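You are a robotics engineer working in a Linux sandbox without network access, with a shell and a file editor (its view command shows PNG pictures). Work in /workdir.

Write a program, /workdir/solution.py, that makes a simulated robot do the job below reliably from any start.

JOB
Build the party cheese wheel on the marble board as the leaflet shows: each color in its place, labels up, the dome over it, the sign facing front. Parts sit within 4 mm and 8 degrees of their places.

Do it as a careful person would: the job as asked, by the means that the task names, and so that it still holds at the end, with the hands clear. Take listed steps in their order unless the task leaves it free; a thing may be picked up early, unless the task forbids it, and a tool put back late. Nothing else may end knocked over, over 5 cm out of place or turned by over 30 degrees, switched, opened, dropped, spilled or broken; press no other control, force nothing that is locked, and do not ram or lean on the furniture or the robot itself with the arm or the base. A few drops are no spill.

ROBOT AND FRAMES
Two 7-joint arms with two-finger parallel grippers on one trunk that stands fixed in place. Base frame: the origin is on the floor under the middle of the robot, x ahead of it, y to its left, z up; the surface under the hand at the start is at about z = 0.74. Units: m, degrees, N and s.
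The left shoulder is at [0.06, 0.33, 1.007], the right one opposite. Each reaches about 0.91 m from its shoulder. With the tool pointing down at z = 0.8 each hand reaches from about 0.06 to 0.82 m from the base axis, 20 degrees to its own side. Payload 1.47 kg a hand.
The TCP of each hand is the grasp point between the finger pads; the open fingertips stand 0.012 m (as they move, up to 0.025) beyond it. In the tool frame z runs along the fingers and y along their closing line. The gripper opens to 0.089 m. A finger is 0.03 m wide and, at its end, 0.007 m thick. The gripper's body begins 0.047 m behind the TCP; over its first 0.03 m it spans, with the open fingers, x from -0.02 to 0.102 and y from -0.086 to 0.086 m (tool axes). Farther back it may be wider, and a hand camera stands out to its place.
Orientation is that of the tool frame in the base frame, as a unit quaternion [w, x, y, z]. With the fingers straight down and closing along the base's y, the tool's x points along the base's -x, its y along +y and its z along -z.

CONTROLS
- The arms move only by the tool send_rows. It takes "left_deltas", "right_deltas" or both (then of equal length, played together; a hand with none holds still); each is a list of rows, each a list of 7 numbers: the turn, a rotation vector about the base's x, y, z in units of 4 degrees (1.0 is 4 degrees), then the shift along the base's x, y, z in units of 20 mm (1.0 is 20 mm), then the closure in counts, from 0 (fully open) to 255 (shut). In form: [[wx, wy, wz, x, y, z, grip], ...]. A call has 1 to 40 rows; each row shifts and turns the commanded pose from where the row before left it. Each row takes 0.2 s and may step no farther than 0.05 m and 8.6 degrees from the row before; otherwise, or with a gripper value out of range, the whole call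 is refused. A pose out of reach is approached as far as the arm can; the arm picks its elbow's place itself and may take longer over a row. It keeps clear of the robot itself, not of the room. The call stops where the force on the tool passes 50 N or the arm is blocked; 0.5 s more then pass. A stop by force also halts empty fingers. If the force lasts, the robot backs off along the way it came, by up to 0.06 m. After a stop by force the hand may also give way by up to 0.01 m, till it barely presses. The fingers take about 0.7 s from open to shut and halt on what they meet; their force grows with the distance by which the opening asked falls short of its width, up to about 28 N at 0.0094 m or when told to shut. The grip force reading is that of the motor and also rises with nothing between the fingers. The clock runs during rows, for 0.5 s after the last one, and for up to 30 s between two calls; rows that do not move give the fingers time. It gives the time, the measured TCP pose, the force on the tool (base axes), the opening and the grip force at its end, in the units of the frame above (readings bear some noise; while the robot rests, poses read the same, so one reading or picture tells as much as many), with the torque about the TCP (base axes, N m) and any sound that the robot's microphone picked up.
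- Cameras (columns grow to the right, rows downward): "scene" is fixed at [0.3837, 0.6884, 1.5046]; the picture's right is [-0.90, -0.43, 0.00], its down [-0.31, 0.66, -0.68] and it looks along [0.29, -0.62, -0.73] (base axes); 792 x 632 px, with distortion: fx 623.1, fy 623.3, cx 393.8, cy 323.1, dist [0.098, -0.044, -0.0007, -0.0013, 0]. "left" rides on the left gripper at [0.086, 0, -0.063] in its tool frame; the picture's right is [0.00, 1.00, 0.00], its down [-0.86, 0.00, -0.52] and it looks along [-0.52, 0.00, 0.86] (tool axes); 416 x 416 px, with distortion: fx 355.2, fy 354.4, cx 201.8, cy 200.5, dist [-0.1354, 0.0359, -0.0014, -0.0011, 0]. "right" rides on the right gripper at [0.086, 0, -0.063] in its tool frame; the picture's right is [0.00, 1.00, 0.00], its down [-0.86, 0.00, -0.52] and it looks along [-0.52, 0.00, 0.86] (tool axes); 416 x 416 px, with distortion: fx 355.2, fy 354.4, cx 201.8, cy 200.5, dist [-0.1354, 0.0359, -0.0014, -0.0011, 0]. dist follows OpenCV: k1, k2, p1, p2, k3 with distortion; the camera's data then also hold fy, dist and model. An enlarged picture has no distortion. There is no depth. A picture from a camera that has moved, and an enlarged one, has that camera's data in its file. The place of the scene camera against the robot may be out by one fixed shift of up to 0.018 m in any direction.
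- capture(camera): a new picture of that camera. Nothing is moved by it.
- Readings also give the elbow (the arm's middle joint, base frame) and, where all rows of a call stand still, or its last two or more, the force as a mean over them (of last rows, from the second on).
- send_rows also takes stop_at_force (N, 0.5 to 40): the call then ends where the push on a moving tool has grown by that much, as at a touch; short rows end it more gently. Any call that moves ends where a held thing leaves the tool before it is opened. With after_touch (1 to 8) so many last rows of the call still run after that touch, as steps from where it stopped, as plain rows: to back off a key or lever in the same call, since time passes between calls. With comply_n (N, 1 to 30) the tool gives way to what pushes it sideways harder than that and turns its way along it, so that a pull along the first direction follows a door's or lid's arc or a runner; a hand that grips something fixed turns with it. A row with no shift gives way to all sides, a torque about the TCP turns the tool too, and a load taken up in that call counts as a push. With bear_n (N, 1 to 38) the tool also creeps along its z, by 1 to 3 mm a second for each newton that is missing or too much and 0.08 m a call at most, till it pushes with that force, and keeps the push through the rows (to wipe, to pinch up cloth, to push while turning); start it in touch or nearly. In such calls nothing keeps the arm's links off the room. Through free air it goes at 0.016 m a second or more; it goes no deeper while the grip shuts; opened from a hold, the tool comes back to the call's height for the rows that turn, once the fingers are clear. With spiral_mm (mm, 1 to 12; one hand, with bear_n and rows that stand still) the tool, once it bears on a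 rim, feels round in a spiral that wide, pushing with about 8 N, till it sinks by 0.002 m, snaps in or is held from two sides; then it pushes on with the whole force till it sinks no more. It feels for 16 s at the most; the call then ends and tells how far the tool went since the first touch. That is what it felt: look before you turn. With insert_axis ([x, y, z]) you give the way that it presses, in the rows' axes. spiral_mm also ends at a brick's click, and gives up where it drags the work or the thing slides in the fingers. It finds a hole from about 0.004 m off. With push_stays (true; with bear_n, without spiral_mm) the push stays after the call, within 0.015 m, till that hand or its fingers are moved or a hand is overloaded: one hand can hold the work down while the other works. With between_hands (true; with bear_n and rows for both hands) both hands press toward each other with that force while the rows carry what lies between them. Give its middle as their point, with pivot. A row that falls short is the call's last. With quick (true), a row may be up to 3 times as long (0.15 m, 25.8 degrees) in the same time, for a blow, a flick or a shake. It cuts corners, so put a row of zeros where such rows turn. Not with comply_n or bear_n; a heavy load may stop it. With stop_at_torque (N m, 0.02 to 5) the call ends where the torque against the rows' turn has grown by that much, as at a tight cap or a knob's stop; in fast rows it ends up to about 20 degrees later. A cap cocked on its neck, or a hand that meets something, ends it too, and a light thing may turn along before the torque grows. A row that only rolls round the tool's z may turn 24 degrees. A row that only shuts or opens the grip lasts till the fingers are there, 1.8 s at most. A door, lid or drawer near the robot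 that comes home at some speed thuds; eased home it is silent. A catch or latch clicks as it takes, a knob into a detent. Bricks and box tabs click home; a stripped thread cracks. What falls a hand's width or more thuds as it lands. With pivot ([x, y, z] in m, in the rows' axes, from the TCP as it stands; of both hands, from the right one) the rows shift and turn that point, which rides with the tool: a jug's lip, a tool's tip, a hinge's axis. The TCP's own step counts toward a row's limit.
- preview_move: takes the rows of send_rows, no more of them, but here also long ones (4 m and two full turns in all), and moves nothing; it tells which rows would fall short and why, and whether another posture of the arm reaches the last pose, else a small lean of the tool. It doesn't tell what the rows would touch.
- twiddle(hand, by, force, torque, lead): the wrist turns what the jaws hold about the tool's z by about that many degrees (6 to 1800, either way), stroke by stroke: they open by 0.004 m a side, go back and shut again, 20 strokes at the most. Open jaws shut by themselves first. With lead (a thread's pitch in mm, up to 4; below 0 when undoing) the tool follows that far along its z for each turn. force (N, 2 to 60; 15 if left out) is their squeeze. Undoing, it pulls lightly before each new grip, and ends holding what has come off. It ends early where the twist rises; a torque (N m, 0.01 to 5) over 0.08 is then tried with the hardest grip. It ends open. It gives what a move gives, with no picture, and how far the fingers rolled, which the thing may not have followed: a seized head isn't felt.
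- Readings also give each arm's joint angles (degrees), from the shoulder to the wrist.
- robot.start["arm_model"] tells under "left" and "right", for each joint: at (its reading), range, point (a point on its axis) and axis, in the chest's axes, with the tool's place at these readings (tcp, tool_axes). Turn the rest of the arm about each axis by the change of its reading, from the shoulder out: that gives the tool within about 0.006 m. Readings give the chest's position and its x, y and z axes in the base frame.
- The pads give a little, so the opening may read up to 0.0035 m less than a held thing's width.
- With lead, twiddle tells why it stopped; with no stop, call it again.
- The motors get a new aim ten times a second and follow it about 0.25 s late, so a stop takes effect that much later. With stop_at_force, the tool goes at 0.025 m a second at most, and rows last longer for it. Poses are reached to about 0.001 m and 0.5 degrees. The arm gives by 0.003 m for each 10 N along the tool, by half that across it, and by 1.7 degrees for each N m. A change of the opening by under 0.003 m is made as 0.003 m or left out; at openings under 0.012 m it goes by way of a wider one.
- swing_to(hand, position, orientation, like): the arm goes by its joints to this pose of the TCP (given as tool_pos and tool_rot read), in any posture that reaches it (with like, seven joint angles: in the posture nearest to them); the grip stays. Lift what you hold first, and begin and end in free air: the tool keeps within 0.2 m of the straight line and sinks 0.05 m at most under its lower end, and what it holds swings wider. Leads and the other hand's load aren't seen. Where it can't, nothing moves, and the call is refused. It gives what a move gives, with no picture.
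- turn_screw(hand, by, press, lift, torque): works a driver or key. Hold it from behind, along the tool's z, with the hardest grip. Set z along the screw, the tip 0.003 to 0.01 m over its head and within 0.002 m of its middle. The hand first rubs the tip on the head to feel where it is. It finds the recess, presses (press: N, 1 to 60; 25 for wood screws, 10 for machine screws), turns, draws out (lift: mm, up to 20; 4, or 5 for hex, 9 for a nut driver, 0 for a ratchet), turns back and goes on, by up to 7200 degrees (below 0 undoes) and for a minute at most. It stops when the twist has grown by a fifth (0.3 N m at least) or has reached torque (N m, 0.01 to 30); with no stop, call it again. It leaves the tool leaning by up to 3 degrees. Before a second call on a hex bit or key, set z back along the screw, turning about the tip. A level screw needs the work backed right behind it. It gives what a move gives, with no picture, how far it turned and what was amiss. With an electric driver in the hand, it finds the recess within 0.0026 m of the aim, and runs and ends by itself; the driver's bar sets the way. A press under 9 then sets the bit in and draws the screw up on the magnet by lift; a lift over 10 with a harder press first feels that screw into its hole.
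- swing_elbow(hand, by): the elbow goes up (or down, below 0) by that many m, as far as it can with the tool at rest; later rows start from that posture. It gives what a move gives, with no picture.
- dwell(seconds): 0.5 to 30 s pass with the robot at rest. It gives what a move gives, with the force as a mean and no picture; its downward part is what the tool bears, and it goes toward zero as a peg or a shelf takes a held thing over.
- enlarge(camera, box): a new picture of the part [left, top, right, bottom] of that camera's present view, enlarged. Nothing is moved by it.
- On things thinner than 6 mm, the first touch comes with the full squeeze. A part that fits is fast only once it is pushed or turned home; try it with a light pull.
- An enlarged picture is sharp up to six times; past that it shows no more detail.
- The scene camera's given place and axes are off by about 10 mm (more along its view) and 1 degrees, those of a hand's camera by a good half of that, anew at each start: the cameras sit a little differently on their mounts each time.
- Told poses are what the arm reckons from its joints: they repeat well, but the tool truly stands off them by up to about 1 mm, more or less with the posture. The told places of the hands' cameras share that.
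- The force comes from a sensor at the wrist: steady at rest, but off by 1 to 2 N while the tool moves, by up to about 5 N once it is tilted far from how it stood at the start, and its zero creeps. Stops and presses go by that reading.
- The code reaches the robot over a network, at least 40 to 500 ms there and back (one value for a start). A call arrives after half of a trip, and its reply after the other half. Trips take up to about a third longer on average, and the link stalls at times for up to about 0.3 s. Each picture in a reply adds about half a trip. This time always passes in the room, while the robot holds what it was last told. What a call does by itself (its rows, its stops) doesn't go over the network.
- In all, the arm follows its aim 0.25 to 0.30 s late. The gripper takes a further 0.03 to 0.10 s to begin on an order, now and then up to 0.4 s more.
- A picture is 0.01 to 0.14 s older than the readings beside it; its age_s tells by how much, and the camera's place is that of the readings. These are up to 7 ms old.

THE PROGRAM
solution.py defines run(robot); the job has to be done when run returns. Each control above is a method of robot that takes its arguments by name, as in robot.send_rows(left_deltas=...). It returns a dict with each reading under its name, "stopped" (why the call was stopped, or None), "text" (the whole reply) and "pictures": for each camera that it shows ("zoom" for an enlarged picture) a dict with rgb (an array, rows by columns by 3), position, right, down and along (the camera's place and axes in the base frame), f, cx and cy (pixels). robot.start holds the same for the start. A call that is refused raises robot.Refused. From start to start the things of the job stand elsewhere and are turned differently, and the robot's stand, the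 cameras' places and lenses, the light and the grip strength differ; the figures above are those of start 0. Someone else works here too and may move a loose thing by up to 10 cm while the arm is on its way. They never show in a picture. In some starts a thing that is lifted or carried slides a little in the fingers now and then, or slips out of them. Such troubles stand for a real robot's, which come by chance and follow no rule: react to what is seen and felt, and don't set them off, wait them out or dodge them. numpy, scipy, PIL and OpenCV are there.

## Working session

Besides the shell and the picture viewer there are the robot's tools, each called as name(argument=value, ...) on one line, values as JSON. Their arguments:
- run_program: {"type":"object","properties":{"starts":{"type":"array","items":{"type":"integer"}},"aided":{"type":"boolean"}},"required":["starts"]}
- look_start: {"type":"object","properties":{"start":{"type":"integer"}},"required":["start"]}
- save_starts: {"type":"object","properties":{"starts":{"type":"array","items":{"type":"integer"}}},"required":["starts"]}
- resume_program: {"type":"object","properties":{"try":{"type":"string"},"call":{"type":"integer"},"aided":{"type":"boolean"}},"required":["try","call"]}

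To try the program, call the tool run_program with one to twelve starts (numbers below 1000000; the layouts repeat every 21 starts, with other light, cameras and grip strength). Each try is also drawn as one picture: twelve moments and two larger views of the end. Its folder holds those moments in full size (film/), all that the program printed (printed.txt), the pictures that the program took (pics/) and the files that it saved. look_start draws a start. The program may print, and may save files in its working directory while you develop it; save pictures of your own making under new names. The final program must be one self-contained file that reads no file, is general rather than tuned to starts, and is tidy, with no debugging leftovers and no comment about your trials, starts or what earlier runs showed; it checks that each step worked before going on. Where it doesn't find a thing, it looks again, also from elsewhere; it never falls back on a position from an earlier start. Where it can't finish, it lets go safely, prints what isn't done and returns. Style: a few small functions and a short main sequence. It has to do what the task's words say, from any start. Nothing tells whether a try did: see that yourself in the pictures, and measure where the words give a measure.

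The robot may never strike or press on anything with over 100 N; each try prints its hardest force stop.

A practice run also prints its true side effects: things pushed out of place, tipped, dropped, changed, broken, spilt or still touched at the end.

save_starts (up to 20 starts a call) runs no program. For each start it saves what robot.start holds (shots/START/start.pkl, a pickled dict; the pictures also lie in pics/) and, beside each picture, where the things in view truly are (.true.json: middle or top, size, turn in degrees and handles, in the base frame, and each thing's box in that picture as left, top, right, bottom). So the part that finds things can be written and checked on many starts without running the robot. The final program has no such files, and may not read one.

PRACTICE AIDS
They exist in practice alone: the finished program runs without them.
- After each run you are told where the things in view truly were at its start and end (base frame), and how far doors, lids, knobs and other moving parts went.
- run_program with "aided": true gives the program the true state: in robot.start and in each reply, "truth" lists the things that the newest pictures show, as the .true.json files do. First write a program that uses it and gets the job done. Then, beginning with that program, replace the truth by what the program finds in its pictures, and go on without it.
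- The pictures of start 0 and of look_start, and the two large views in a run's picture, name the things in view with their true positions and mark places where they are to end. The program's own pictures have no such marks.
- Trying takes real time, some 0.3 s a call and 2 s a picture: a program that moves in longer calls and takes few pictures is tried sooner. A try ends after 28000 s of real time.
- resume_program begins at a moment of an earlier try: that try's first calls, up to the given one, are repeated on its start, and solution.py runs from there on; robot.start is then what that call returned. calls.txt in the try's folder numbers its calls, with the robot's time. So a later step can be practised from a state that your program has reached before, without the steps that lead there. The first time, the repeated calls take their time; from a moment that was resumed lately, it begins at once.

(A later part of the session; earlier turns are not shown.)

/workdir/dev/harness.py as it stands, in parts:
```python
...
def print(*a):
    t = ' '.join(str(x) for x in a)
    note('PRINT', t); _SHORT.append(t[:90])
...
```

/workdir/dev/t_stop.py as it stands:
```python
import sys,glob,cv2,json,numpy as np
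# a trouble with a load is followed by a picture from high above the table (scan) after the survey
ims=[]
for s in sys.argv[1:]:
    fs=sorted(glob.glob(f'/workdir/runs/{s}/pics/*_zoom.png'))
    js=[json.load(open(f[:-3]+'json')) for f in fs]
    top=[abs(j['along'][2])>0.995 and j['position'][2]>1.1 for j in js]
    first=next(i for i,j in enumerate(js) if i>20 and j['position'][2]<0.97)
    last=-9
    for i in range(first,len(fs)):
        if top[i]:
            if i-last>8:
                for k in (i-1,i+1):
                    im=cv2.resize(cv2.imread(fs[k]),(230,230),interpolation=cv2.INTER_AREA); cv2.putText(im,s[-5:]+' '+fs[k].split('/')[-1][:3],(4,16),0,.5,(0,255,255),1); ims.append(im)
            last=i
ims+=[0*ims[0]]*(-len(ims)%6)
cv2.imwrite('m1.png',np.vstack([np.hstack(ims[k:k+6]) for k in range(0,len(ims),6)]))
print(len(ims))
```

run_program(starts=[31082,31083,31084,31085,31086,31087,31088,31089,31090,31099,31091,31092])

```text
start 31082: the program ran to its end; ended at 687 s after 483 calls; force stops 0; side effects: none; picture: runs/034_start31082/film.png
truly, at the start (base frame, m): edam cheese piece middle [0.533, -0.288, 0.762], turned 150.0 degrees; brie cheese piece middle [0.495, 0.113, 0.762], turned -30.0 degrees; sage cheese piece middle [0.675, -0.22, 0.762], turned 63.0 degrees; cheddar cheese piece middle [0.401, -0.118, 0.762], turned -163.0 degrees; pepper cheese piece middle [0.374, 0.092, 0.762], turned 100.0 degrees; swiss cheese piece middle [0.413, -0.336, 0.762], turned 16.0 degrees; wine cheese piece middle [0.375, -0.21, 0.762], turned -89.0 degrees; smoked cheese piece middle [0.748, 0.129, 0.762], turned -122.0 degrees; fig jam jar middle [0.783, -0.203, 0.772], turned 110.0 degrees; cheese dome middle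 [0.745, 0.367, 0.794], turned -89.0 degrees; sign post middle [0.595, -0.364, 0.798], turned -74.0 degrees; wheel price sign middle [0.694, -0.429, 0.779], turned -76.0 degrees; marble board middle [0.618, -0.045, 0.763], turned -90.0 degrees; sign block middle [0.687, -0.406, 0.751], turned -76.0 degrees
truly, at the end (base frame, m): brie cheese piece middle [0.563, -0.082, 0.782], turned -45.0 degrees; cheddar cheese piece middle [0.638, -0.083, 0.782], turned 45.0 degrees; pepper cheese piece middle [0.654, -0.044, 0.782], turned 90.0 degrees; swiss cheese piece middle [0.638, -0.006, 0.782], turned 135.0 degrees; wine cheese piece middle [0.6, 0.01, 0.782], turned 180.0 degrees; smoked cheese piece middle [0.563, -0.007, 0.782], turned -135.0 degrees; fig jam jar middle [0.601, -0.045, 0.792], turned -90.0 degrees; cheese dome middle [0.601, -0.045, 0.814], turned -89.0 degrees; sign post middle [0.722, -0.044, 0.822], turned -90.0 degrees; wheel price sign middle [0.72, -0.044, 0.897], turned -90.0 degrees
The party wheel is built.

start 31083: the program ran to its end; ended at 763 s after 528 calls; force stops 0; side effects: none; picture: runs/034_start31083/film.png
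truly, at the start (base frame, m): edam cheese piece middle [0.538, -0.366, 0.762], turned -154.0 degrees; brie cheese piece middle [0.418, 0.195, 0.762], turned -113.0 degrees; sage cheese piece middle [0.747, -0.167, 0.762], turned -56.0 degrees; cheddar cheese piece middle [0.529, 0.411, 0.762], turned -50.0 degrees; pepper cheese piece middle [0.423, -0.11, 0.762], turned 61.0 degrees; swiss cheese piece middle [0.548, -0.159, 0.762], turned -166.0 degrees; wine cheese piece middle [0.647, -0.304, 0.762], turned -52.0 degrees; smoked cheese piece middle [0.525, 0.304, 0.762], turned 160.0 degrees; fig jam jar middle [0.8, -0.427, 0.772], turned -147.0 degrees; cheese dome middle [0.7, 0.337, 0.794], turned -91.0 degrees; sign post middle [0.645, -0.467, 0.798], turned 35.0 degrees; wheel price sign middle [0.731, -0.334, 0.779], turned -90.0 degrees; marble board middle [0.618, 0.005, 0.763], turned -90.0 degrees; sign block middle [0.73, -0.31, 0.751], turned -90.0 degrees
truly, at the end (base frame, m): edam cheese piece middle [0.546, 0.005, 0.782], turned -90.0 degrees; brie cheese piece middle [0.562, -0.034, 0.782], turned -45.0 degrees; sage cheese piece middle [0.601, -0.049, 0.782], turned 0.0 degrees; cheddar cheese piece middle [0.638, -0.033, 0.782], turned 45.0 degrees; pepper cheese piece middle [0.654, 0.005, 0.782], turned 90.0 degrees; swiss cheese piece middle [0.638, 0.043, 0.782], turned 135.0 degrees; wine cheese piece middle [0.6, 0.058, 0.782], turned -180.0 degrees; smoked cheese piece middle [0.562, 0.043, 0.782], turned -135.0 degrees; fig jam jar middle [0.601, 0.005, 0.792], turned -92.0 degrees; cheese dome middle [0.601, 0.005, 0.814], turned -92.0 degrees; sign post middle [0.722, 0.005, 0.822], turned 90.0 degrees; wheel price sign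 middle [0.72, 0.005, 0.897], turned -90.0 degrees
sage: the arm was stopped on its way
The party wheel is built.

start 31084: the program ran to its end; ended at 782 s after 494 calls; force stops 0; side effects: none; picture: runs/034_start31084/film.png
truly, at the start (base frame, m): edam cheese piece middle [0.448, -0.102, 0.762], turned -135.0 degrees; brie cheese piece middle [0.533, 0.31, 0.762], turned 116.0 degrees; sage cheese piece middle [0.602, -0.412, 0.762], turned -175.0 degrees; cheddar cheese piece middle [0.434, 0.048, 0.762], turned -114.0 degrees; pepper cheese piece middle [0.552, 0.181, 0.762], turned -34.0 degrees; swiss cheese piece middle [0.639, -0.249, 0.762], turned 74.0 degrees; wine cheese piece middle [0.456, -0.274, 0.762], turned -143.0 degrees; smoked cheese piece middle [0.732, 0.178, 0.762], turned -165.0 degrees; fig jam jar middle [0.634, -0.149, 0.772], turned 28.0 degrees; cheese dome middle [0.731, 0.384, 0.794], turned -61.0 degrees; sign post middle [0.821, -0.406, 0.798], turned 62.0 degrees; wheel price sign middle [0.782, -0.286, 0.779], turned -97.0 degrees; marble board middle [0.668, 0.005, 0.763], turned -90.0 degrees
truly, at the end (base frame, m): edam cheese piece middle [0.596, 0.005, 0.782], turned -90.0 degrees; brie cheese piece middle [0.612, -0.033, 0.782], turned -45.0 degrees; sage cheese piece middle [0.65, -0.049, 0.782], turned 0.0 degrees; cheddar cheese piece middle [0.689, -0.033, 0.782], turned 45.0 degrees; pepper cheese piece middle [0.705, 0.005, 0.782], turned 90.0 degrees; swiss cheese piece middle [0.689, 0.044, 0.782], turned 135.0 degrees; wine cheese piece middle [0.65, 0.059, 0.782], turned 179.0 degrees; smoked cheese piece middle [0.612, 0.043, 0.782], turned -135.0 degrees; fig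 jam jar middle [0.651, 0.005, 0.792], turned -89.0 degrees; cheese dome middle [0.651, 0.005, 0.814], turned -165.0 degrees; sign post middle [0.772, 0.005, 0.822], turned 90.0 degrees; wheel price sign middle [0.774, 0.005, 0.897], turned -90.0 degrees
The party wheel is built.

start 31085: the program ran to its end; ended at 899 s after 517 calls; force stops 0; side effects: none; picture: runs/034_start31085/film.png
truly, at the start (base frame, m): edam cheese piece middle [0.535, -0.57, 0.762], turned 41.0 degrees; brie cheese piece middle [0.401, 0.012, 0.762], turned 124.0 degrees; sage cheese piece middle [0.645, -0.46, 0.762], turned 169.0 degrees; cheddar cheese piece middle [0.392, -0.108, 0.762], turned -157.0 degrees; pepper cheese piece middle [0.51, 0.047, 0.762], turned -51.0 degrees; swiss cheese piece middle [0.523, -0.472, 0.762], turned 113.0 degrees; wine cheese piece middle [0.605, -0.371, 0.762], turned -119.0 degrees; smoked cheese piece middle [0.607, 0.046, 0.762], turned 81.0 degrees; fig jam jar middle [0.334, -0.205, 0.772], turned 111.0 degrees; cheese dome middle [0.884, 0.158, 0.794], turned 3.0 degrees; sign post middle [0.749, -0.317, 0.798], turned -131.0 degrees; wheel price sign middle [0.731, -0.484, 0.779], turned -90.0 degrees; marble board middle [0.618, -0.145, 0.763], turned -90.0 degrees
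truly, at the end (base frame, m): edam cheese piece middle [0.546, -0.145, 0.782], turned -90.0 degrees; brie cheese piece middle [0.562, -0.184, 0.782], turned -45.0 degrees; sage cheese piece middle [0.601, -0.199, 0.782], turned 0.0 degrees; cheddar cheese piece middle [0.638, -0.184, 0.782], turned 45.0 degrees; pepper cheese piece middle [0.654, -0.145, 0.782], turned 90.0 degrees; swiss cheese piece middle [0.639, -0.107, 0.782], turned 135.0 degrees; wine cheese piece middle [0.6, -0.092, 0.782], turned 180.0 degrees; smoked cheese piece middle [0.562, -0.106, 0.782], turned -135.0 degrees; fig jam jar middle [0.6, -0.145, 0.792], turned -87.0 degrees; cheese dome middle [0.6, -0.146, 0.814], turned -57.0 degrees; sign post middle [0.722, -0.145, 0.822], turned -90.0 degrees; wheel price sign middle [0.723, -0.145, 0.897], turned -90.0 degrees
The party wheel is built.

start 31086: the program ran to its end; ended at 773 s after 553 calls; force stops 0; side effects: none; picture: runs/034_start31086/film.png
truly, at the start (base frame, m): edam cheese piece middle [0.431, -0.213, 0.762], turned 5.0 degrees; brie cheese piece middle [0.597, 0.08, 0.762], turned -45.0 degrees; sage cheese piece middle [0.621, -0.277, 0.762], turned 115.0 degrees; cheddar cheese piece middle [0.611, 0.236, 0.762], turned -76.0 degrees; pepper cheese piece middle [0.438, 0.065, 0.762], turned 162.0 degrees; swiss cheese piece middle [0.496, -0.487, 0.762], turned 112.0 degrees; wine cheese piece middle [0.348, -0.321, 0.762], turned 155.0 degrees; smoked cheese piece middle [0.513, 0.308, 0.762], turned 30.0 degrees; fig jam jar middle [0.764, -0.496, 0.772], turned 40.0 degrees; cheese dome middle [0.778, 0.201, 0.794], turned -22.0 degrees; sign post middle [0.727, -0.249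, 0.798], turned -84.0 degrees; wheel price sign middle [0.674, -0.485, 0.779], turned -73.0 degrees; marble board middle [0.618, -0.095, 0.763], turned -90.0 degrees
truly, at the end (base frame, m): edam cheese piece middle [0.547, -0.095, 0.782], turned -90.0 degrees; brie cheese piece middle [0.562, -0.133, 0.782], turned -45.0 degrees; sage cheese piece middle [0.6, -0.148, 0.782], turned 0.0 degrees; cheddar cheese piece middle [0.639, -0.133, 0.782], turned 45.0 degrees; pepper cheese piece middle [0.655, -0.094, 0.782], turned 90.0 degrees; swiss cheese piece middle [0.639, -0.056, 0.782], turned 135.0 degrees; wine cheese piece middle [0.6, -0.041, 0.782], turned 180.0 degrees; smoked cheese piece middle [0.563, -0.058, 0.782], turned -135.0 degrees; fig jam jar middle [0.601, -0.095, 0.792], turned -88.0 degrees; cheese dome middle [0.602, -0.096, 0.814], turned -23.0 degrees; sign post middle [0.722, -0.094, 0.822], turned -90.0 degrees; wheel price sign middle [0.72, -0.094, 0.897], turned -90.0 degrees
sage: it is no longer where it was
The party wheel is built.

start 31087: the program ran to its end; ended at 682 s after 504 calls; force stops 0; side effects: none; picture: runs/034_start31087/film.png
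truly, at the start (base frame, m): edam cheese piece middle [0.355, -0.058, 0.762], turned -20.0 degrees; brie cheese piece middle [0.591, 0.187, 0.762], turned -15.0 degrees; sage cheese piece middle [0.548, -0.172, 0.762], turned 167.0 degrees; cheddar cheese piece middle [0.422, 0.275, 0.762], turned -175.0 degrees; pepper cheese piece middle [0.428, 0.142, 0.762], turned -142.0 degrees; swiss cheese piece middle [0.379, -0.222, 0.762], turned -157.0 degrees; wine cheese piece middle [0.742, -0.144, 0.762], turned 175.0 degrees; smoked cheese piece middle [0.435, 0.372, 0.762], turned -66.0 degrees; fig jam jar middle [0.68, 0.172, 0.772], turned -127.0 degrees; cheese dome middle [0.753, 0.41, 0.794], turned 123.0 degrees; sign post middle [0.592, -0.237, 0.798], turned -71.0 degrees; wheel price sign middle [0.764, -0.359, 0.779], turned -78.0 degrees; marble board middle [0.618, 0.005, 0.763], turned -90.0 degrees
truly, at the end (base frame, m): brie cheese piece middle [0.562, -0.034, 0.782], turned -45.0 degrees; sage cheese piece middle [0.601, -0.049, 0.782], turned 0.0 degrees; cheddar cheese piece middle [0.638, -0.034, 0.782], turned 45.0 degrees; pepper cheese piece middle [0.654, 0.004, 0.782], turned 90.0 degrees; swiss cheese piece middle [0.638, 0.043, 0.782], turned 135.0 degrees; wine cheese piece middle [0.6, 0.058, 0.782], turned 180.0 degrees; smoked cheese piece middle [0.562, 0.043, 0.782], turned -135.0 degrees; fig jam jar middle [0.601, 0.004, 0.792], turned -90.0 degrees; cheese dome middle [0.601, 0.005, 0.814], turned 124.0 degrees; sign post middle [0.722, 0.005, 0.822], turned -90.0 degrees; wheel price sign middle [0.721, 0.004, 0.897], turned -90.0 degrees
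The party wheel is built.

start 31088: the program ran to its end; ended at 836 s after 600 calls; force stops 0; side effects: none; picture: runs/034_start31088/film.png
truly, at the start (base frame, m): edam cheese piece middle [0.819, -0.39, 0.762], turned 47.0 degrees; brie cheese piece middle [0.409, 0.047, 0.762], turned 101.0 degrees; sage cheese piece middle [0.41, -0.347, 0.762], turned -71.0 degrees; cheddar cheese piece middle [0.489, 0.313, 0.762], turned 158.0 degrees; pepper cheese piece middle [0.729, 0.168, 0.762], turned 74.0 degrees; swiss cheese piece middle [0.543, -0.2, 0.762], turned -164.0 degrees; wine cheese piece middle [0.442, -0.164, 0.762], turned 69.0 degrees; smoked cheese piece middle [0.539, 0.172, 0.762], turned 7.0 degrees; fig jam jar middle [0.505, -0.276, 0.772], turned -162.0 degrees; cheese dome middle [0.668, 0.417, 0.794], turned 154.0 degrees; sign post middle [0.624, -0.348, 0.798], turned 50.0 degrees; wheel price sign middle [0.655, -0.259, 0.779], turned -94.0 degrees; marble board middle [0.618, 0.005, 0.763], turned -90.0 degrees; sign block middle [0.656, -0.235, 0.751], turned -94.0 degrees
truly, at the end (base frame, m): edam cheese piece middle [0.546, 0.005, 0.782], turned -90.0 degrees; brie cheese piece middle [0.56, -0.034, 0.782], turned -45.0 degrees; sage cheese piece middle [0.6, -0.049, 0.782], turned 0.0 degrees; cheddar cheese piece middle [0.638, -0.033, 0.782], turned 45.0 degrees; pepper cheese piece middle [0.655, 0.005, 0.782], turned 90.0 degrees; swiss cheese piece middle [0.639, 0.044, 0.782], turned 135.0 degrees; wine cheese piece middle [0.6, 0.058, 0.782], turned 180.0 degrees; smoked cheese piece middle [0.562, 0.043, 0.782], turned -135.0 degrees; fig jam jar middle [0.601, 0.006, 0.792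], turned -90.0 degrees; cheese dome middle [0.601, 0.004, 0.814], turned 143.0 degrees; sign post middle [0.722, 0.005, 0.822], turned 90.0 degrees; wheel price sign middle [0.721, 0.005, 0.897], turned -90.0 degrees
pepper: the hand was stopped as it rose
edam: it is no longer where it was
The party wheel is built.

start 31089: the program ran to its end; ended at 739 s after 547 calls; force stops 0; side effects: none; picture: runs/034_start31089/film.png
truly, at the start (base frame, m): edam cheese piece middle [0.405, -0.048, 0.762], turned -63.0 degrees; brie cheese piece middle [0.695, 0.206, 0.762], turned -179.0 degrees; sage cheese piece middle [0.555, -0.102, 0.762], turned -95.0 degrees; cheddar cheese piece middle [0.561, 0.259, 0.762], turned 92.0 degrees; pepper cheese piece middle [0.494, 0.428, 0.762], turned 159.0 degrees; swiss cheese piece middle [0.433, -0.305, 0.762], turned 114.0 degrees; wine cheese piece middle [0.61, -0.304, 0.762], turned -116.0 degrees; smoked cheese piece middle [0.618, 0.358, 0.762], turned 22.0 degrees; fig jam jar middle [0.765, -0.169, 0.772], turned -41.0 degrees; cheese dome middle [0.811, 0.375, 0.794], turned -101.0 degrees; sign post middle [0.657, -0.087, 0.798], turned -36.0 degrees; wheel price sign middle [0.719, -0.321, 0.779], turned -93.0 degrees; marble board middle [0.618, 0.055, 0.763], turned -90.0 degrees
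truly, at the end (base frame, m): edam cheese piece middle [0.547, 0.055, 0.782], turned -90.0 degrees; brie cheese piece middle [0.563, 0.017, 0.782], turned -45.0 degrees; sage cheese piece middle [0.6, 0.001, 0.782], turned 0.0 degrees; cheddar cheese piece middle [0.639, 0.017, 0.782], turned 45.0 degrees; pepper cheese piece middle [0.655, 0.054, 0.782], turned 90.0 degrees; swiss cheese piece middle [0.638, 0.093, 0.782], turned 135.0 degrees; wine cheese piece middle [0.6, 0.108, 0.782], turned -180.0 degrees; smoked cheese piece middle [0.562, 0.092, 0.782], turned -135.0 degrees; fig jam jar middle [0.6, 0.056, 0.792], turned -89.0 degrees; cheese dome middle [0.601, 0.054, 0.814], turned -144.0 degrees; sign post middle [0.722, 0.055, 0.822], turned -90.0 degrees; wheel price sign middle [0.721, 0.056, 0.897], turned -90.0 degrees
pepper: it is no longer where it was
The party wheel is built.

start 31090: the program ran to its end; ended at 755 s after 534 calls; force stops 0; side effects: none; picture: runs/034_start31090/film.png
truly, at the start (base frame, m): edam cheese piece middle [0.698, -0.203, 0.762], turned -86.0 degrees; brie cheese piece middle [0.737, 0.114, 0.762], turned 96.0 degrees; sage cheese piece middle [0.438, -0.358, 0.762], turned 61.0 degrees; cheddar cheese piece middle [0.536, 0.369, 0.762], turned 6.0 degrees; pepper cheese piece middle [0.421, 0.129, 0.762], turned -101.0 degrees; swiss cheese piece middle [0.546, -0.327, 0.762], turned -158.0 degrees; wine cheese piece middle [0.591, -0.208, 0.762], turned 83.0 degrees; smoked cheese piece middle [0.56, 0.285, 0.762], turned -44.0 degrees; fig jam jar middle [0.431, -0.212, 0.772], turned -18.0 degrees; cheese dome middle [0.802, 0.322, 0.794], turned 43.0 degrees; sign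 post middle [0.786, -0.399, 0.798], turned 127.0 degrees; wheel price sign middle [0.71, -0.426, 0.779], turned -87.0 degrees; marble board middle [0.618, -0.045, 0.763], turned -90.0 degrees
truly, at the end (base frame, m): edam cheese piece middle [0.546, -0.045, 0.782], turned -90.0 degrees; brie cheese piece middle [0.562, -0.084, 0.782], turned -45.0 degrees; cheddar cheese piece middle [0.638, -0.083, 0.782], turned 45.0 degrees; pepper cheese piece middle [0.654, -0.045, 0.782], turned 90.0 degrees; swiss cheese piece middle [0.639, -0.006, 0.782], turned 135.0 degrees; smoked cheese piece middle [0.562, -0.008, 0.782], turned -135.0 degrees; fig jam jar middle [0.601, -0.045, 0.792], turned -90.0 degrees; cheese dome middle [0.601, -0.046, 0.814], turned 59.0 degrees; sign post middle [0.722, -0.045, 0.822], turned 90.0 degrees; wheel price sign middle [0.72, -0.045, 0.897], turned -90.0 degrees
The party wheel is built.

start 31099: the program ran to its end; ended at 749 s after 492 calls; force stops 0; side effects: none; picture: runs/034_start31099/film.png
truly, at the start (base frame, m): edam cheese piece middle [0.533, -0.287, 0.762], turned 164.0 degrees; brie cheese piece middle [0.628, 0.095, 0.762], turned -84.0 degrees; sage cheese piece middle [0.636, -0.315, 0.762], turned -51.0 degrees; cheddar cheese piece middle [0.491, 0.085, 0.762], turned 31.0 degrees; pepper cheese piece middle [0.615, 0.211, 0.762], turned -66.0 degrees; swiss cheese piece middle [0.638, -0.431, 0.762], turned 102.0 degrees; wine cheese piece middle [0.384, -0.162, 0.762], turned -148.0 degrees; smoked cheese piece middle [0.529, 0.331, 0.762], turned 20.0 degrees; fig jam jar middle [0.779, -0.268, 0.772], turned 126.0 degrees; cheese dome middle [0.813, 0.292, 0.794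], turned 20.0 degrees; sign post middle [0.612, -0.503, 0.798], turned 39.0 degrees; wheel price sign middle [0.735, -0.42, 0.779], turned -117.0 degrees; sign block middle [0.746, -0.398, 0.751], turned -117.0 degrees; marble board middle [0.618, -0.095, 0.763], turned -90.0 degrees; party wheel leaflet middle [0.93, -0.223, 0.873], turned -89.0 degrees
truly, at the end (base frame, m): edam cheese piece middle [0.547, -0.095, 0.782], turned -90.0 degrees; brie cheese piece middle [0.562, -0.133, 0.782], turned -45.0 degrees; sage cheese piece middle [0.601, -0.149, 0.782], turned 0.0 degrees; cheddar cheese piece middle [0.639, -0.133, 0.782], turned 45.0 degrees; pepper cheese piece middle [0.654, -0.095, 0.782], turned 90.0 degrees; swiss cheese piece middle [0.639, -0.056, 0.782], turned 135.0 degrees; wine cheese piece middle [0.6, -0.041, 0.782], turned 180.0 degrees; smoked cheese piece middle [0.562, -0.057, 0.782], turned -135.0 degrees; fig jam jar middle [0.601, -0.095, 0.792], turned -89.0 degrees; cheese dome middle [0.601, -0.095, 0.814], turned 21.0 degrees; sign post middle [0.722, -0.095, 0.822], turned 90.0 degrees; wheel price sign middle [0.72, -0.094, 0.897], turned -90.0 degrees
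The party wheel is built.

start 31091: the program ran to its end; ended at 776 s after 545 calls; force stops 0; side effects: none; picture: runs/034_start31091/film.png
truly, at the start (base frame, m): edam cheese piece middle [0.542, -0.501, 0.762], turned -83.0 degrees; brie cheese piece middle [0.648, 0.166, 0.762], turned -6.0 degrees; sage cheese piece middle [0.375, -0.164, 0.762], turned -90.0 degrees; cheddar cheese piece middle [0.488, 0.173, 0.762], turned 11.0 degrees; pepper cheese piece middle [0.386, 0.018, 0.762], turned 101.0 degrees; swiss cheese piece middle [0.541, -0.4, 0.762], turned -167.0 degrees; wine cheese piece middle [0.693, -0.324, 0.762], turned -35.0 degrees; smoked cheese piece middle [0.543, 0.071, 0.762], turned 96.0 degrees; fig jam jar middle [0.545, -0.283, 0.772], turned 153.0 degrees; cheese dome middle [0.758, 0.328, 0.794], turned -112.0 degrees; sign post middle [0.779, 0.073, 0.798], turned -107.0 degrees; wheel price sign middle [0.747, -0.474, 0.779], turned -93.0 degrees; marble board middle [0.618, -0.095, 0.763], turned -90.0 degrees
truly, at the end (base frame, m): edam cheese piece middle [0.546, -0.095, 0.782], turned -90.0 degrees; brie cheese piece middle [0.562, -0.134, 0.782], turned -45.0 degrees; sage cheese piece middle [0.601, -0.149, 0.782], turned 0.0 degrees; cheddar cheese piece middle [0.638, -0.133, 0.782], turned 45.0 degrees; pepper cheese piece middle [0.655, -0.094, 0.782], turned 90.0 degrees; swiss cheese piece middle [0.64, -0.056, 0.782], turned 135.0 degrees; wine cheese piece middle [0.6, -0.041, 0.782], turned 179.0 degrees; smoked cheese piece middle [0.562, -0.057, 0.782], turned -135.0 degrees; fig jam jar middle [0.601, -0.095, 0.792], turned -91.0 degrees; cheese dome middle [0.602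, -0.095, 0.814], turned -166.0 degrees; sign post middle [0.722, -0.095, 0.822], turned -90.0 degrees; wheel price sign middle [0.72, -0.094, 0.897], turned -90.0 degrees
swiss: it is no longer where it was
The party wheel is built.

start 31092: the program ran to its end; ended at 757 s after 480 calls; force stops 0; side effects: none; picture: runs/034_start31092/film.png
truly, at the start (base frame, m): edam cheese piece middle [0.61, -0.423, 0.762], turned -130.0 degrees; brie cheese piece middle [0.527, 0.168, 0.762], turned -148.0 degrees; sage cheese piece middle [0.372, -0.349, 0.762], turned -21.0 degrees; cheddar cheese piece middle [0.52, 0.018, 0.762], turned -81.0 degrees; pepper cheese piece middle [0.625, 0.06, 0.762], turned 132.0 degrees; swiss cheese piece middle [0.694, -0.316, 0.762], turned -86.0 degrees; wine cheese piece middle [0.502, -0.334, 0.762], turned 88.0 degrees; smoked cheese piece middle [0.755, 0.013, 0.762], turned -67.0 degrees; fig jam jar middle [0.778, -0.32, 0.772], turned -20.0 degrees; cheese dome middle [0.776, 0.165, 0.794], turned -87.0 degrees; sign post middle [0.532, -0.525, 0.798], turned 144.0 degrees; wheel price sign middle [0.747, -0.463, 0.779], turned -114.0 degrees; marble board middle [0.618, -0.145, 0.763], turned -90.0 degrees; sign block middle [0.756, -0.441, 0.751], turned -114.0 degrees
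truly, at the end (base frame, m): edam cheese piece middle [0.547, -0.145, 0.782], turned -90.0 degrees; brie cheese piece middle [0.562, -0.183, 0.782], turned -45.0 degrees; sage cheese piece middle [0.6, -0.199, 0.782], turned 0.0 degrees; cheddar cheese piece middle [0.639, -0.183, 0.782], turned 45.0 degrees; pepper cheese piece middle [0.654, -0.146, 0.782], turned 90.0 degrees; swiss cheese piece middle [0.639, -0.107, 0.782], turned 135.0 degrees; wine cheese piece middle [0.6, -0.091, 0.782], turned 180.0 degrees; smoked cheese piece middle [0.562, -0.107, 0.782], turned -135.0 degrees; fig jam jar middle [0.6, -0.145, 0.792], turned -89.0 degrees; cheese dome middle [0.6, -0.146, 0.814], turned -87.0 degrees; sign post middle [0.722, -0.145, 0.822], turned -90.0 degrees; wheel price sign middle [0.72, -0.145, 0.897], turned -90.0 degrees
The party wheel is built.
```

```bash
cd /workdir/dev && cmp ../solution.py final_034.py && echo final && python3 t_stop.py 034_start31083 034_start31088 && python3 - <<'E'
import cv2,glob,numpy as np
low=cv2.imread('m1.png')
top=np.hstack([cv2.resize(cv2.imread(sorted(glob.glob(f'/workdir/runs/034_start{s}/pics/*_zoom.png'))[-3]),(460,460),interpolation=cv2.INTER_AREA) for s in (31082,31087,31090)])
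cv2.imwrite('m1.png',np.vstack([top,low]))
E
```

```text
final
6
```

View /workdir/dev/m1.png

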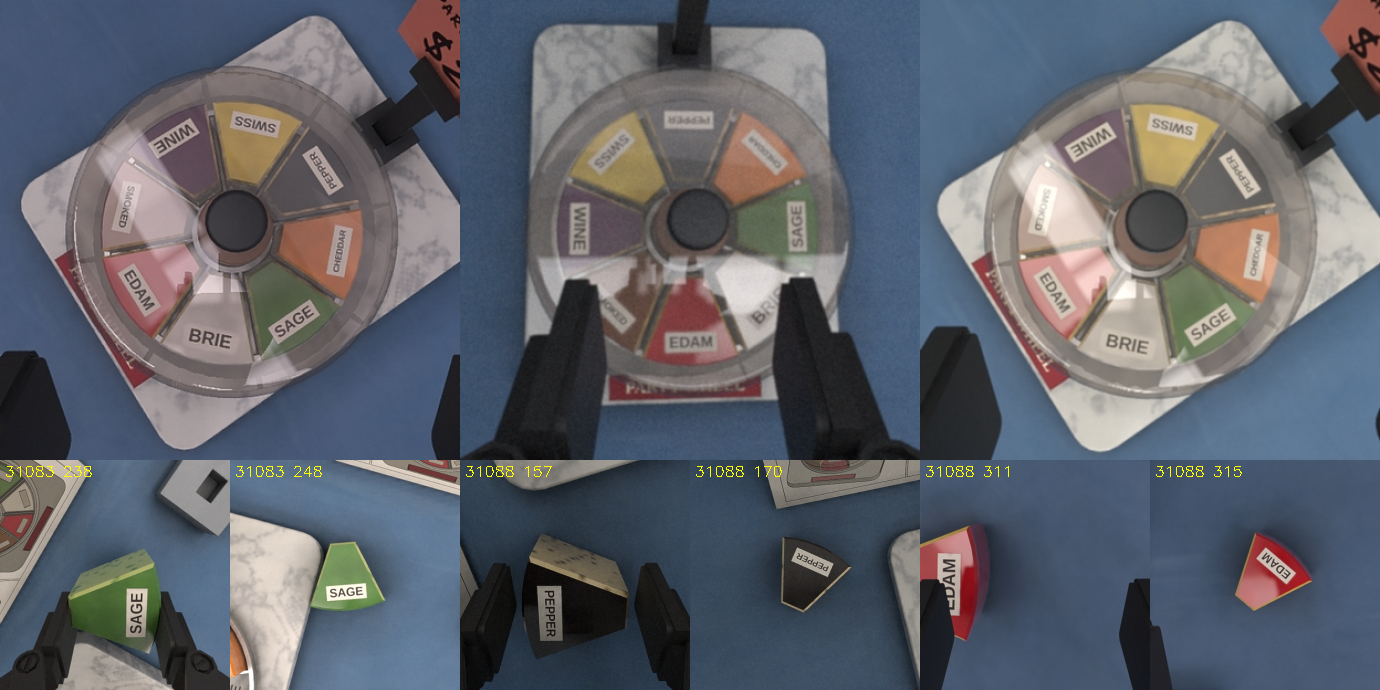

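run_program(starts=[31093,31094,31095,31096,31097,31098,31100,31101,31102,31120])

```text
start 31093: the program ran to its end; ended at 681 s after 504 calls; force stops 0; side effects: none; picture: runs/035_start31093/film.png
truly, at the start (base frame, m): edam cheese piece middle [0.527, -0.362, 0.762], turned -85.0 degrees; brie cheese piece middle [0.399, -0.073, 0.762], turned -173.0 degrees; sage cheese piece middle [0.554, -0.485, 0.762], turned -150.0 degrees; cheddar cheese piece middle [0.408, 0.163, 0.762], turned -30.0 degrees; pepper cheese piece middle [0.459, 0.072, 0.762], turned 180.0 degrees; swiss cheese piece middle [0.632, -0.297, 0.762], turned -45.0 degrees; wine cheese piece middle [0.438, -0.272, 0.762], turned -159.0 degrees; smoked cheese piece middle [0.67, 0.091, 0.762], turned 23.0 degrees; fig jam jar middle [0.727, -0.26, 0.772], turned -58.0 degrees; cheese dome middle [0.847, 0.23, 0.794], turned -147.0 degrees; sign post middle [0.648, -0.377, 0.798], turned -94.0 degrees; wheel price sign middle [0.761, -0.471, 0.779], turned -79.0 degrees; marble board middle [0.618, -0.095, 0.763], turned -90.0 degrees; sign block middle [0.755, -0.448, 0.751], turned -79.0 degrees; party wheel leaflet middle [0.924, -0.125, 0.873], turned -90.0 degrees
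truly, at the end (base frame, m): edam cheese piece middle [0.547, -0.095, 0.782], turned -90.0 degrees; brie cheese piece middle [0.562, -0.133, 0.782], turned -45.0 degrees; sage cheese piece middle [0.601, -0.149, 0.782], turned 0.0 degrees; cheddar cheese piece middle [0.639, -0.133, 0.782], turned 45.0 degrees; pepper cheese piece middle [0.655, -0.095, 0.782], turned 90.0 degrees; swiss cheese piece middle [0.638, -0.056, 0.782], turned 135.0 degrees; wine cheese piece middle [0.6, -0.041, 0.782], turned 180.0 degrees; smoked cheese piece middle [0.562, -0.057, 0.782], turned -135.0 degrees; fig jam jar middle [0.601, -0.094, 0.792], turned -90.0 degrees; cheese dome middle [0.601, -0.094, 0.814], turned 152.0 degrees; sign post middle [0.722, -0.095, 0.822], turned -90.0 degrees; wheel price sign middle [0.721, -0.095, 0.897], turned -90.0 degrees
swiss: it is no longer where it was
The party wheel is built.

start 31094: the program ran to its end; ended at 1393 s after 899 calls; force stops 0; side effects: none; picture: runs/035_start31094/film.png
truly, at the start (base frame, m): edam cheese piece middle [0.614, -0.356, 0.762], turned 29.0 degrees; brie cheese piece middle [0.535, 0.172, 0.762], turned 69.0 degrees; sage cheese piece middle [0.865, -0.405, 0.762], turned -60.0 degrees; cheddar cheese piece middle [0.683, 0.243, 0.762], turned -86.0 degrees; pepper cheese piece middle [0.442, 0.301, 0.762], turned 13.0 degrees; swiss cheese piece middle [0.695, -0.224, 0.762], turned -32.0 degrees; wine cheese piece middle [0.485, -0.003, 0.762], turned 166.0 degrees; smoked cheese piece middle [0.651, 0.127, 0.762], turned 56.0 degrees; fig jam jar middle [0.572, -0.259, 0.772], turned 51.0 degrees; cheese dome middle [0.831, 0.271, 0.794], turned -94.0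 degrees; sign post middle [0.682, -0.312, 0.798], turned -83.0 degrees; wheel price sign middle [0.779, -0.391, 0.779], turned -86.0 degrees; marble board middle [0.668, -0.045, 0.763], turned -90.0 degrees; sign block middle [0.776, -0.367, 0.751], turned -86.0 degrees; party wheel leaflet middle [0.937, -0.125, 0.873], turned -94.0 degrees
truly, at the end (base frame, m): edam cheese piece middle [0.597, -0.045, 0.782], turned -90.0 degrees; brie cheese piece middle [0.612, -0.083, 0.782], turned -45.0 degrees; sage cheese piece middle [0.651, -0.099, 0.782], turned 0.0 degrees; cheddar cheese piece middle [0.689, -0.083, 0.782], turned 45.0 degrees; pepper cheese piece middle [0.705, -0.045, 0.782], turned 90.0 degrees; swiss cheese piece middle [0.689, -0.005, 0.782], turned 134.0 degrees; wine cheese piece middle [0.65, 0.01, 0.782], turned 179.0 degrees; smoked cheese piece middle [0.612, -0.007, 0.782], turned -135.0 degrees; fig jam jar middle [0.651, -0.044, 0.792], turned -89.0 degrees; cheese dome middle [0.652, -0.045, 0.814], turned -91.0 degrees; sign post middle [0.772, -0.045, 0.822], turned -90.0 degrees; wheel price sign middle [0.77, -0.045, 0.897], turned -90.0 degrees
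smoked: the arm was stopped on its way
smoked: it is no longer where it was
smoked: it is no longer where it was
smoked: it looks different from near by
smoked: it looks different from near by
smoked: it looks different from near by
smoked: it looks different from near by
smoked: it looks different from near by
smoked: it looks different from near by
The party wheel is built.

start 31095: the program ran to its end; ended at 672 s after 508 calls; force stops 0; side effects: none; picture: runs/035_start31095/film.png
truly, at the start (base frame, m): edam cheese piece middle [0.578, -0.235, 0.762], turned 15.0 degrees; brie cheese piece middle [0.541, 0.176, 0.762], turned -155.0 degrees; sage cheese piece middle [0.514, -0.37, 0.762], turned -60.0 degrees; cheddar cheese piece middle [0.634, 0.173, 0.762], turned 109.0 degrees; pepper cheese piece middle [0.395, 0.096, 0.762], turned 161.0 degrees; swiss cheese piece middle [0.334, -0.17, 0.762], turned 8.0 degrees; wine cheese piece middle [0.491, -0.161, 0.762], turned 114.0 degrees; smoked cheese piece middle [0.537, 0.281, 0.762], turned 147.0 degrees; fig jam jar middle [0.662, -0.417, 0.772], turned 161.0 degrees; cheese dome middle [0.821, 0.292, 0.794], turned -93.0 degrees; sign post middle [0.667, -0.288, 0.798], turned 0.0 degrees; wheel price sign middle [0.74, -0.331, 0.779], turned -91.0 degrees; marble board middle [0.618, 0.005, 0.763], turned -90.0 degrees; sign block middle [0.74, -0.307, 0.751], turned -91.0 degrees
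truly, at the end (base frame, m): edam cheese piece middle [0.546, 0.005, 0.782], turned -90.0 degrees; brie cheese piece middle [0.562, -0.033, 0.782], turned -45.0 degrees; sage cheese piece middle [0.6, -0.048, 0.782], turned 0.0 degrees; cheddar cheese piece middle [0.639, -0.033, 0.782], turned 45.0 degrees; pepper cheese piece middle [0.654, 0.006, 0.782], turned 90.0 degrees; swiss cheese piece middle [0.639, 0.043, 0.782], turned 135.0 degrees; wine cheese piece middle [0.6, 0.059, 0.782], turned 180.0 degrees; smoked cheese piece middle [0.562, 0.043, 0.782], turned -135.0 degrees; fig jam jar middle [0.601, 0.005, 0.792], turned -92.0 degrees; cheese dome middle [0.6, 0.005, 0.814], turned -88.0 degrees; sign post middle [0.722, 0.005, 0.822], turned 90.0 degrees; wheel price sign middle [0.723, 0.005, 0.897], turned -90.0 degrees
The party wheel is built.

start 31096: the program ran to its end; ended at 725 s after 523 calls; force stops 0; side effects: none; picture: runs/035_start31096/film.png
truly, at the start (base frame, m): edam cheese piece middle [0.464, -0.345, 0.762], turned -58.0 degrees; brie cheese piece middle [0.577, 0.252, 0.762], turned -175.0 degrees; sage cheese piece middle [0.75, -0.243, 0.762], turned 8.0 degrees; cheddar cheese piece middle [0.63, 0.164, 0.762], turned -69.0 degrees; pepper cheese piece middle [0.469, -0.1, 0.762], turned 142.0 degrees; swiss cheese piece middle [0.577, -0.315, 0.762], turned -161.0 degrees; wine cheese piece middle [0.452, -0.249, 0.762], turned 57.0 degrees; smoked cheese piece middle [0.487, 0.083, 0.762], turned -7.0 degrees; fig jam jar middle [0.887, -0.385, 0.772], turned -24.0 degrees; cheese dome middle [0.847, 0.353, 0.794], turned -63.0 degrees; sign post middle [0.617, -0.219, 0.798],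 turned 165.0 degrees; wheel price sign middle [0.761, -0.388, 0.779], turned -82.0 degrees; marble board middle [0.668, -0.045, 0.763], turned -90.0 degrees
truly, at the end (base frame, m): edam cheese piece middle [0.597, -0.045, 0.782], turned -90.0 degrees; brie cheese piece middle [0.612, -0.083, 0.782], turned -45.0 degrees; sage cheese piece middle [0.651, -0.099, 0.782], turned 0.0 degrees; cheddar cheese piece middle [0.689, -0.083, 0.782], turned 45.0 degrees; pepper cheese piece middle [0.704, -0.044, 0.782], turned 90.0 degrees; swiss cheese piece middle [0.688, -0.007, 0.782], turned 135.0 degrees; wine cheese piece middle [0.65, 0.009, 0.782], turned -180.0 degrees; smoked cheese piece middle [0.612, -0.007, 0.782], turned -135.0 degrees; fig jam jar middle [0.65, -0.044, 0.792], turned -89.0 degrees; cheese dome middle [0.651, -0.046, 0.814], turned -72.0 degrees; sign post middle [0.772, -0.044, 0.822], turned 91.0 degrees; wheel price sign middle [0.77, -0.044, 0.897], turned -89.0 degrees
The party wheel is built.

start 31097: the program ran to its end; ended at 710 s after 516 calls; force stops 0; side effects: none; picture: runs/035_start31097/film.png
truly, at the start (base frame, m): edam cheese piece middle [0.7, -0.173, 0.762], turned 34.0 degrees; brie cheese piece middle [0.688, 0.262, 0.762], turned -81.0 degrees; sage cheese piece middle [0.457, -0.187, 0.762], turned 77.0 degrees; cheddar cheese piece middle [0.587, 0.351, 0.762], turned -6.0 degrees; pepper cheese piece middle [0.632, 0.162, 0.762], turned 172.0 degrees; swiss cheese piece middle [0.554, -0.172, 0.762], turned 100.0 degrees; wine cheese piece middle [0.531, -0.291, 0.762], turned -120.0 degrees; smoked cheese piece middle [0.367, 0.138, 0.762], turned -29.0 degrees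; fig jam jar middle [0.791, -0.357, 0.772], turned -82.0 degrees; cheese dome middle [0.833, 0.319, 0.794], turned -90.0 degrees; sign post middle [0.632, -0.303, 0.798], turned -172.0 degrees; wheel price sign middle [0.697, -0.335, 0.779], turned -91.0 degrees; marble board middle [0.618, 0.005, 0.763], turned -90.0 degrees; sign block middle [0.696, -0.311, 0.751], turned -91.0 degrees
truly, at the end (base frame, m): edam cheese piece middle [0.546, 0.005, 0.782], turned -90.0 degrees; brie cheese piece middle [0.562, -0.033, 0.782], turned -45.0 degrees; sage cheese piece middle [0.6, -0.049, 0.782], turned 0.0 degrees; cheddar cheese piece middle [0.638, -0.033, 0.782], turned 45.0 degrees; pepper cheese piece middle [0.655, 0.005, 0.782], turned 90.0 degrees; swiss cheese piece middle [0.639, 0.043, 0.782], turned 135.0 degrees; wine cheese piece middle [0.6, 0.058, 0.782], turned 180.0 degrees; smoked cheese piece middle [0.562, 0.044, 0.782], turned -135.0 degrees; fig jam jar middle [0.601, 0.006, 0.792], turned -90.0 degrees; cheese dome middle [0.601, 0.005, 0.814], turned -82.0 degrees; sign post middle [0.722, 0.005, 0.822], turned 91.0 degrees; wheel price sign middle [0.721, 0.005, 0.897], turned -89.0 degrees
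cheddar: it is no longer where it was
The party wheel is built.

start 31098: the program ran to its end; ended at 813 s after 568 calls; force stops 0; side effects: none; picture: runs/035_start31098/film.png
truly, at the start (base frame, m): edam cheese piece middle [0.709, -0.366, 0.762], turned 48.0 degrees; brie cheese piece middle [0.656, 0.171, 0.762], turned -64.0 degrees; sage cheese piece middle [0.578, -0.346, 0.762], turned -39.0 degrees; cheddar cheese piece middle [0.439, 0.303, 0.762], turned 53.0 degrees; pepper cheese piece middle [0.555, 0.197, 0.762], turned -69.0 degrees; swiss cheese piece middle [0.512, -0.203, 0.762], turned -23.0 degrees; wine cheese piece middle [0.485, 0.006, 0.762], turned 124.0 degrees; smoked cheese piece middle [0.591, 0.291, 0.762], turned -98.0 degrees; fig jam jar middle [0.421, -0.229, 0.772], turned -119.0 degrees; cheese dome middle [0.786, 0.357, 0.794], turned -101.0 degrees; sign post middle [0.695, -0.457, 0.798], turned -21.0 degrees; wheel price sign middle [0.694, -0.224, 0.779], turned -69.0 degrees; sign block middle [0.684, -0.202, 0.751], turned -69.0 degrees; marble board middle [0.668, 0.005, 0.763], turned -90.0 degrees
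truly, at the end (base frame, m): brie cheese piece middle [0.612, -0.033, 0.782], turned -45.0 degrees; sage cheese piece middle [0.65, -0.048, 0.782], turned 0.0 degrees; cheddar cheese piece middle [0.689, -0.033, 0.782], turned 45.0 degrees; pepper cheese piece middle [0.705, 0.005, 0.782], turned 90.0 degrees; swiss cheese piece middle [0.689, 0.044, 0.782], turned 135.0 degrees; wine cheese piece middle [0.65, 0.059, 0.782], turned 180.0 degrees; smoked cheese piece middle [0.612, 0.043, 0.782], turned -135.0 degrees; fig jam jar middle [0.651, 0.005, 0.792], turned -92.0 degrees; cheese dome middle [0.651, 0.005, 0.814], turned -86.0 degrees; sign post middle [0.772, 0.005, 0.822], turned -90.0 degrees; wheel price sign middle [0.773, 0.005, 0.897], turned -90.0 degrees
swiss: the arm was stopped on its way
swiss: the arm was stopped on its way
The party wheel is built.

start 31100: the program ran to its end; ended at 696 s after 529 calls; force stops 0; side effects: none; picture: runs/035_start31100/film.png
truly, at the start (base frame, m): edam cheese piece middle [0.556, -0.184, 0.762], turned -94.0 degrees; brie cheese piece middle [0.56, 0.176, 0.762], turned 98.0 degrees; sage cheese piece middle [0.418, -0.193, 0.762], turned 121.0 degrees; cheddar cheese piece middle [0.443, 0.003, 0.762], turned 91.0 degrees; pepper cheese piece middle [0.613, 0.277, 0.762], turned -82.0 degrees; swiss cheese piece middle [0.522, -0.285, 0.762], turned 19.0 degrees; wine cheese piece middle [0.549, -0.395, 0.762], turned 3.0 degrees; smoked cheese piece middle [0.442, 0.174, 0.762], turned 136.0 degrees; fig jam jar middle [0.809, -0.395, 0.772], turned -68.0 degrees; cheese dome middle [0.779, 0.317, 0.794], turned -85.0 degrees; sign post middle [0.781, -0.07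, 0.798], turned -179.0 degrees; wheel price sign middle [0.691, -0.354, 0.779], turned -88.0 degrees; marble board middle [0.618, 0.005, 0.763], turned -90.0 degrees; sign block middle [0.689, -0.33, 0.751], turned -88.0 degrees
truly, at the end (base frame, m): edam cheese piece middle [0.547, 0.005, 0.782], turned -90.0 degrees; brie cheese piece middle [0.562, -0.033, 0.782], turned -45.0 degrees; sage cheese piece middle [0.6, -0.049, 0.782], turned 0.0 degrees; cheddar cheese piece middle [0.639, -0.033, 0.782], turned 45.0 degrees; pepper cheese piece middle [0.654, 0.005, 0.782], turned 90.0 degrees; swiss cheese piece middle [0.638, 0.044, 0.782], turned 135.0 degrees; wine cheese piece middle [0.6, 0.058, 0.782], turned 180.0 degrees; smoked cheese piece middle [0.562, 0.044, 0.782], turned -135.0 degrees; fig jam jar middle [0.6, 0.005, 0.792], turned -89.0 degrees; cheese dome middle [0.601, 0.005, 0.814], turned -86.0 degrees; sign post middle [0.722, 0.006, 0.822], turned -90.0 degrees; wheel price sign middle [0.721, 0.006, 0.897], turned -90.0 degrees
The party wheel is built.

start 31101: the program ran to its end; ended at 817 s after 533 calls; force stops 0; side effects: none; picture: runs/035_start31101/film.png
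truly, at the start (base frame, m): edam cheese piece middle [0.631, -0.155, 0.762], turned 6.0 degrees; brie cheese piece middle [0.638, 0.314, 0.762], turned 101.0 degrees; sage cheese piece middle [0.467, -0.08, 0.762], turned 45.0 degrees; cheddar cheese piece middle [0.552, 0.412, 0.762], turned -73.0 degrees; pepper cheese piece middle [0.491, 0.215, 0.762], turned 127.0 degrees; swiss cheese piece middle [0.515, -0.24, 0.762], turned -141.0 degrees; wine cheese piece middle [0.663, -0.282, 0.762], turned -113.0 degrees; smoked cheese piece middle [0.715, 0.16, 0.762], turned 162.0 degrees; fig jam jar middle [0.597, -0.366, 0.772], turned -75.0 degrees; cheese dome middle [0.8, 0.36, 0.794], turned -89.0 degrees; sign post middle [0.657, -0.347, 0.798], turned -152.0 degrees; wheel price sign middle [0.781, -0.335, 0.779], turned -94.0 degrees; marble board middle [0.668, 0.005, 0.763], turned -90.0 degrees
truly, at the end (base frame, m): edam cheese piece middle [0.596, 0.005, 0.782], turned -90.0 degrees; brie cheese piece middle [0.612, -0.033, 0.782], turned -45.0 degrees; sage cheese piece middle [0.651, -0.049, 0.782], turned 0.0 degrees; cheddar cheese piece middle [0.688, -0.033, 0.782], turned 45.0 degrees; pepper cheese piece middle [0.704, 0.006, 0.782], turned 90.0 degrees; swiss cheese piece middle [0.689, 0.044, 0.782], turned 135.0 degrees; wine cheese piece middle [0.651, 0.06, 0.782], turned -180.0 degrees; smoked cheese piece middle [0.613, 0.043, 0.782], turned -135.0 degrees; fig jam jar middle [0.65, 0.006, 0.792], turned -92.0 degrees; cheese dome middle [0.65, 0.005, 0.814], turned -179.0 degrees; sign post middle [0.772, 0.005, 0.822], turned -90.0 degrees; wheel price sign middle [0.77, 0.005, 0.897], turned -90.0 degrees
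The party wheel is built.

start 31102: the program ran to its end; ended at 1022 s after 706 calls; force stops 0; side effects: none; picture: runs/035_start31102/film.png
truly, at the start (base frame, m): edam cheese piece middle [0.38, -0.15, 0.762], turned -114.0 degrees; brie cheese piece middle [0.75, 0.17, 0.762], turned -76.0 degrees; sage cheese piece middle [0.579, -0.21, 0.762], turned 9.0 degrees; cheddar cheese piece middle [0.395, 0.143, 0.762], turned -127.0 degrees; pepper cheese piece middle [0.551, 0.217, 0.762], turned 63.0 degrees; swiss cheese piece middle [0.577, -0.309, 0.762], turned 48.0 degrees; wine cheese piece middle [0.483, -0.017, 0.762], turned 146.0 degrees; smoked cheese piece middle [0.64, 0.282, 0.762], turned 124.0 degrees; fig jam jar middle [0.744, -0.399, 0.772], turned -19.0 degrees; cheese dome middle [0.819, 0.358, 0.794], turned 13.0 degrees; sign post middle [0.747, -0.308, 0.798], turned -71.0 degrees; wheel price sign middle [0.837, -0.332, 0.779], turned -114.0 degrees; marble board middle [0.668, 0.005, 0.763], turned -90.0 degrees
truly, at the end (base frame, m): edam cheese piece middle [0.597, 0.005, 0.782], turned -90.0 degrees; brie cheese piece middle [0.612, -0.034, 0.782], turned -45.0 degrees; sage cheese piece middle [0.65, -0.048, 0.782], turned 0.0 degrees; cheddar cheese piece middle [0.688, -0.033, 0.782], turned 45.0 degrees; pepper cheese piece middle [0.704, 0.005, 0.782], turned 90.0 degrees; swiss cheese piece middle [0.689, 0.044, 0.782], turned 136.0 degrees; wine cheese piece middle [0.65, 0.059, 0.782], turned -180.0 degrees; smoked cheese piece middle [0.612, 0.044, 0.782], turned -135.0 degrees; fig jam jar middle [0.65, 0.006, 0.792], turned -88.0 degrees; cheese dome middle [0.65, 0.006, 0.814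], turned 8.0 degrees; sign post middle [0.772, 0.005, 0.822], turned -90.0 degrees; wheel price sign middle [0.77, 0.006, 0.897], turned -90.0 degrees
dome: it is no longer where it was
sign: the post is not where it was
sign: the arm was stopped on its way
The party wheel is built.

start 31120: the program ran to its end; ended at 788 s after 510 calls; force stops 0; side effects: none; picture: runs/035_start31120/film.png
truly, at the start (base frame, m): edam cheese piece middle [0.533, -0.287, 0.762], turned 164.0 degrees; brie cheese piece middle [0.628, 0.095, 0.762], turned -84.0 degrees; sage cheese piece middle [0.636, -0.315, 0.762], turned -51.0 degrees; cheddar cheese piece middle [0.491, 0.085, 0.762], turned 31.0 degrees; pepper cheese piece middle [0.615, 0.211, 0.762], turned -66.0 degrees; swiss cheese piece middle [0.638, -0.431, 0.762], turned 102.0 degrees; wine cheese piece middle [0.384, -0.162, 0.762], turned -148.0 degrees; smoked cheese piece middle [0.529, 0.331, 0.762], turned 20.0 degrees; fig jam jar middle [0.779, -0.268, 0.772], turned 126.0 degrees; cheese dome middle [0.813, 0.292, 0.794], turned 20.0 degrees; sign post middle [0.612, -0.503, 0.798], turned 39.0 degrees; wheel price sign middle [0.735, -0.42, 0.779], turned -117.0 degrees; marble board middle [0.618, -0.095, 0.763], turned -90.0 degrees
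truly, at the end (base frame, m): edam cheese piece middle [0.546, -0.094, 0.782], turned -90.0 degrees; brie cheese piece middle [0.562, -0.133, 0.782], turned -45.0 degrees; sage cheese piece middle [0.601, -0.149, 0.782], turned 0.0 degrees; cheddar cheese piece middle [0.639, -0.133, 0.782], turned 45.0 degrees; pepper cheese piece middle [0.654, -0.095, 0.782], turned 90.0 degrees; swiss cheese piece middle [0.639, -0.056, 0.782], turned 135.0 degrees; wine cheese piece middle [0.6, -0.041, 0.782], turned 179.0 degrees; smoked cheese piece middle [0.562, -0.057, 0.782], turned -135.0 degrees; fig jam jar middle [0.601, -0.095, 0.792], turned -89.0 degrees; cheese dome middle [0.6, -0.095, 0.814], turned 19.0 degrees; sign post middle [0.722, -0.095, 0.822], turned 90.0 degrees; wheel price sign middle [0.721, -0.094, 0.897], turned -90.0 degrees
The party wheel is built.
```

```bash
cd /workdir/dev && cmp ../solution.py final_034.py && echo final && python3 - <<'E'
import cv2,glob,json,numpy as np
def tile(f,s):
    im=cv2.resize(cv2.imread(f),(s,s),interpolation=cv2.INTER_AREA); cv2.putText(im,f.split('/')[-3][-5:]+' '+f.split('/')[-1][:3],(4,14),0,.45,(0,255,255),1); return im
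P=lambda s:sorted(glob.glob(f'/workdir/runs/035_start{s}/pics/*_zoom.png'))
fs=P(31102); print(len(fs))
ims=[tile(f,170) for f in fs[-53:]]+[tile(P(31098)[-3],170)]
cv2.imwrite('m1.png',np.vstack([np.hstack(ims[k:k+9]) for k in range(0,54,9)]))
E
```

```text
final
158
```

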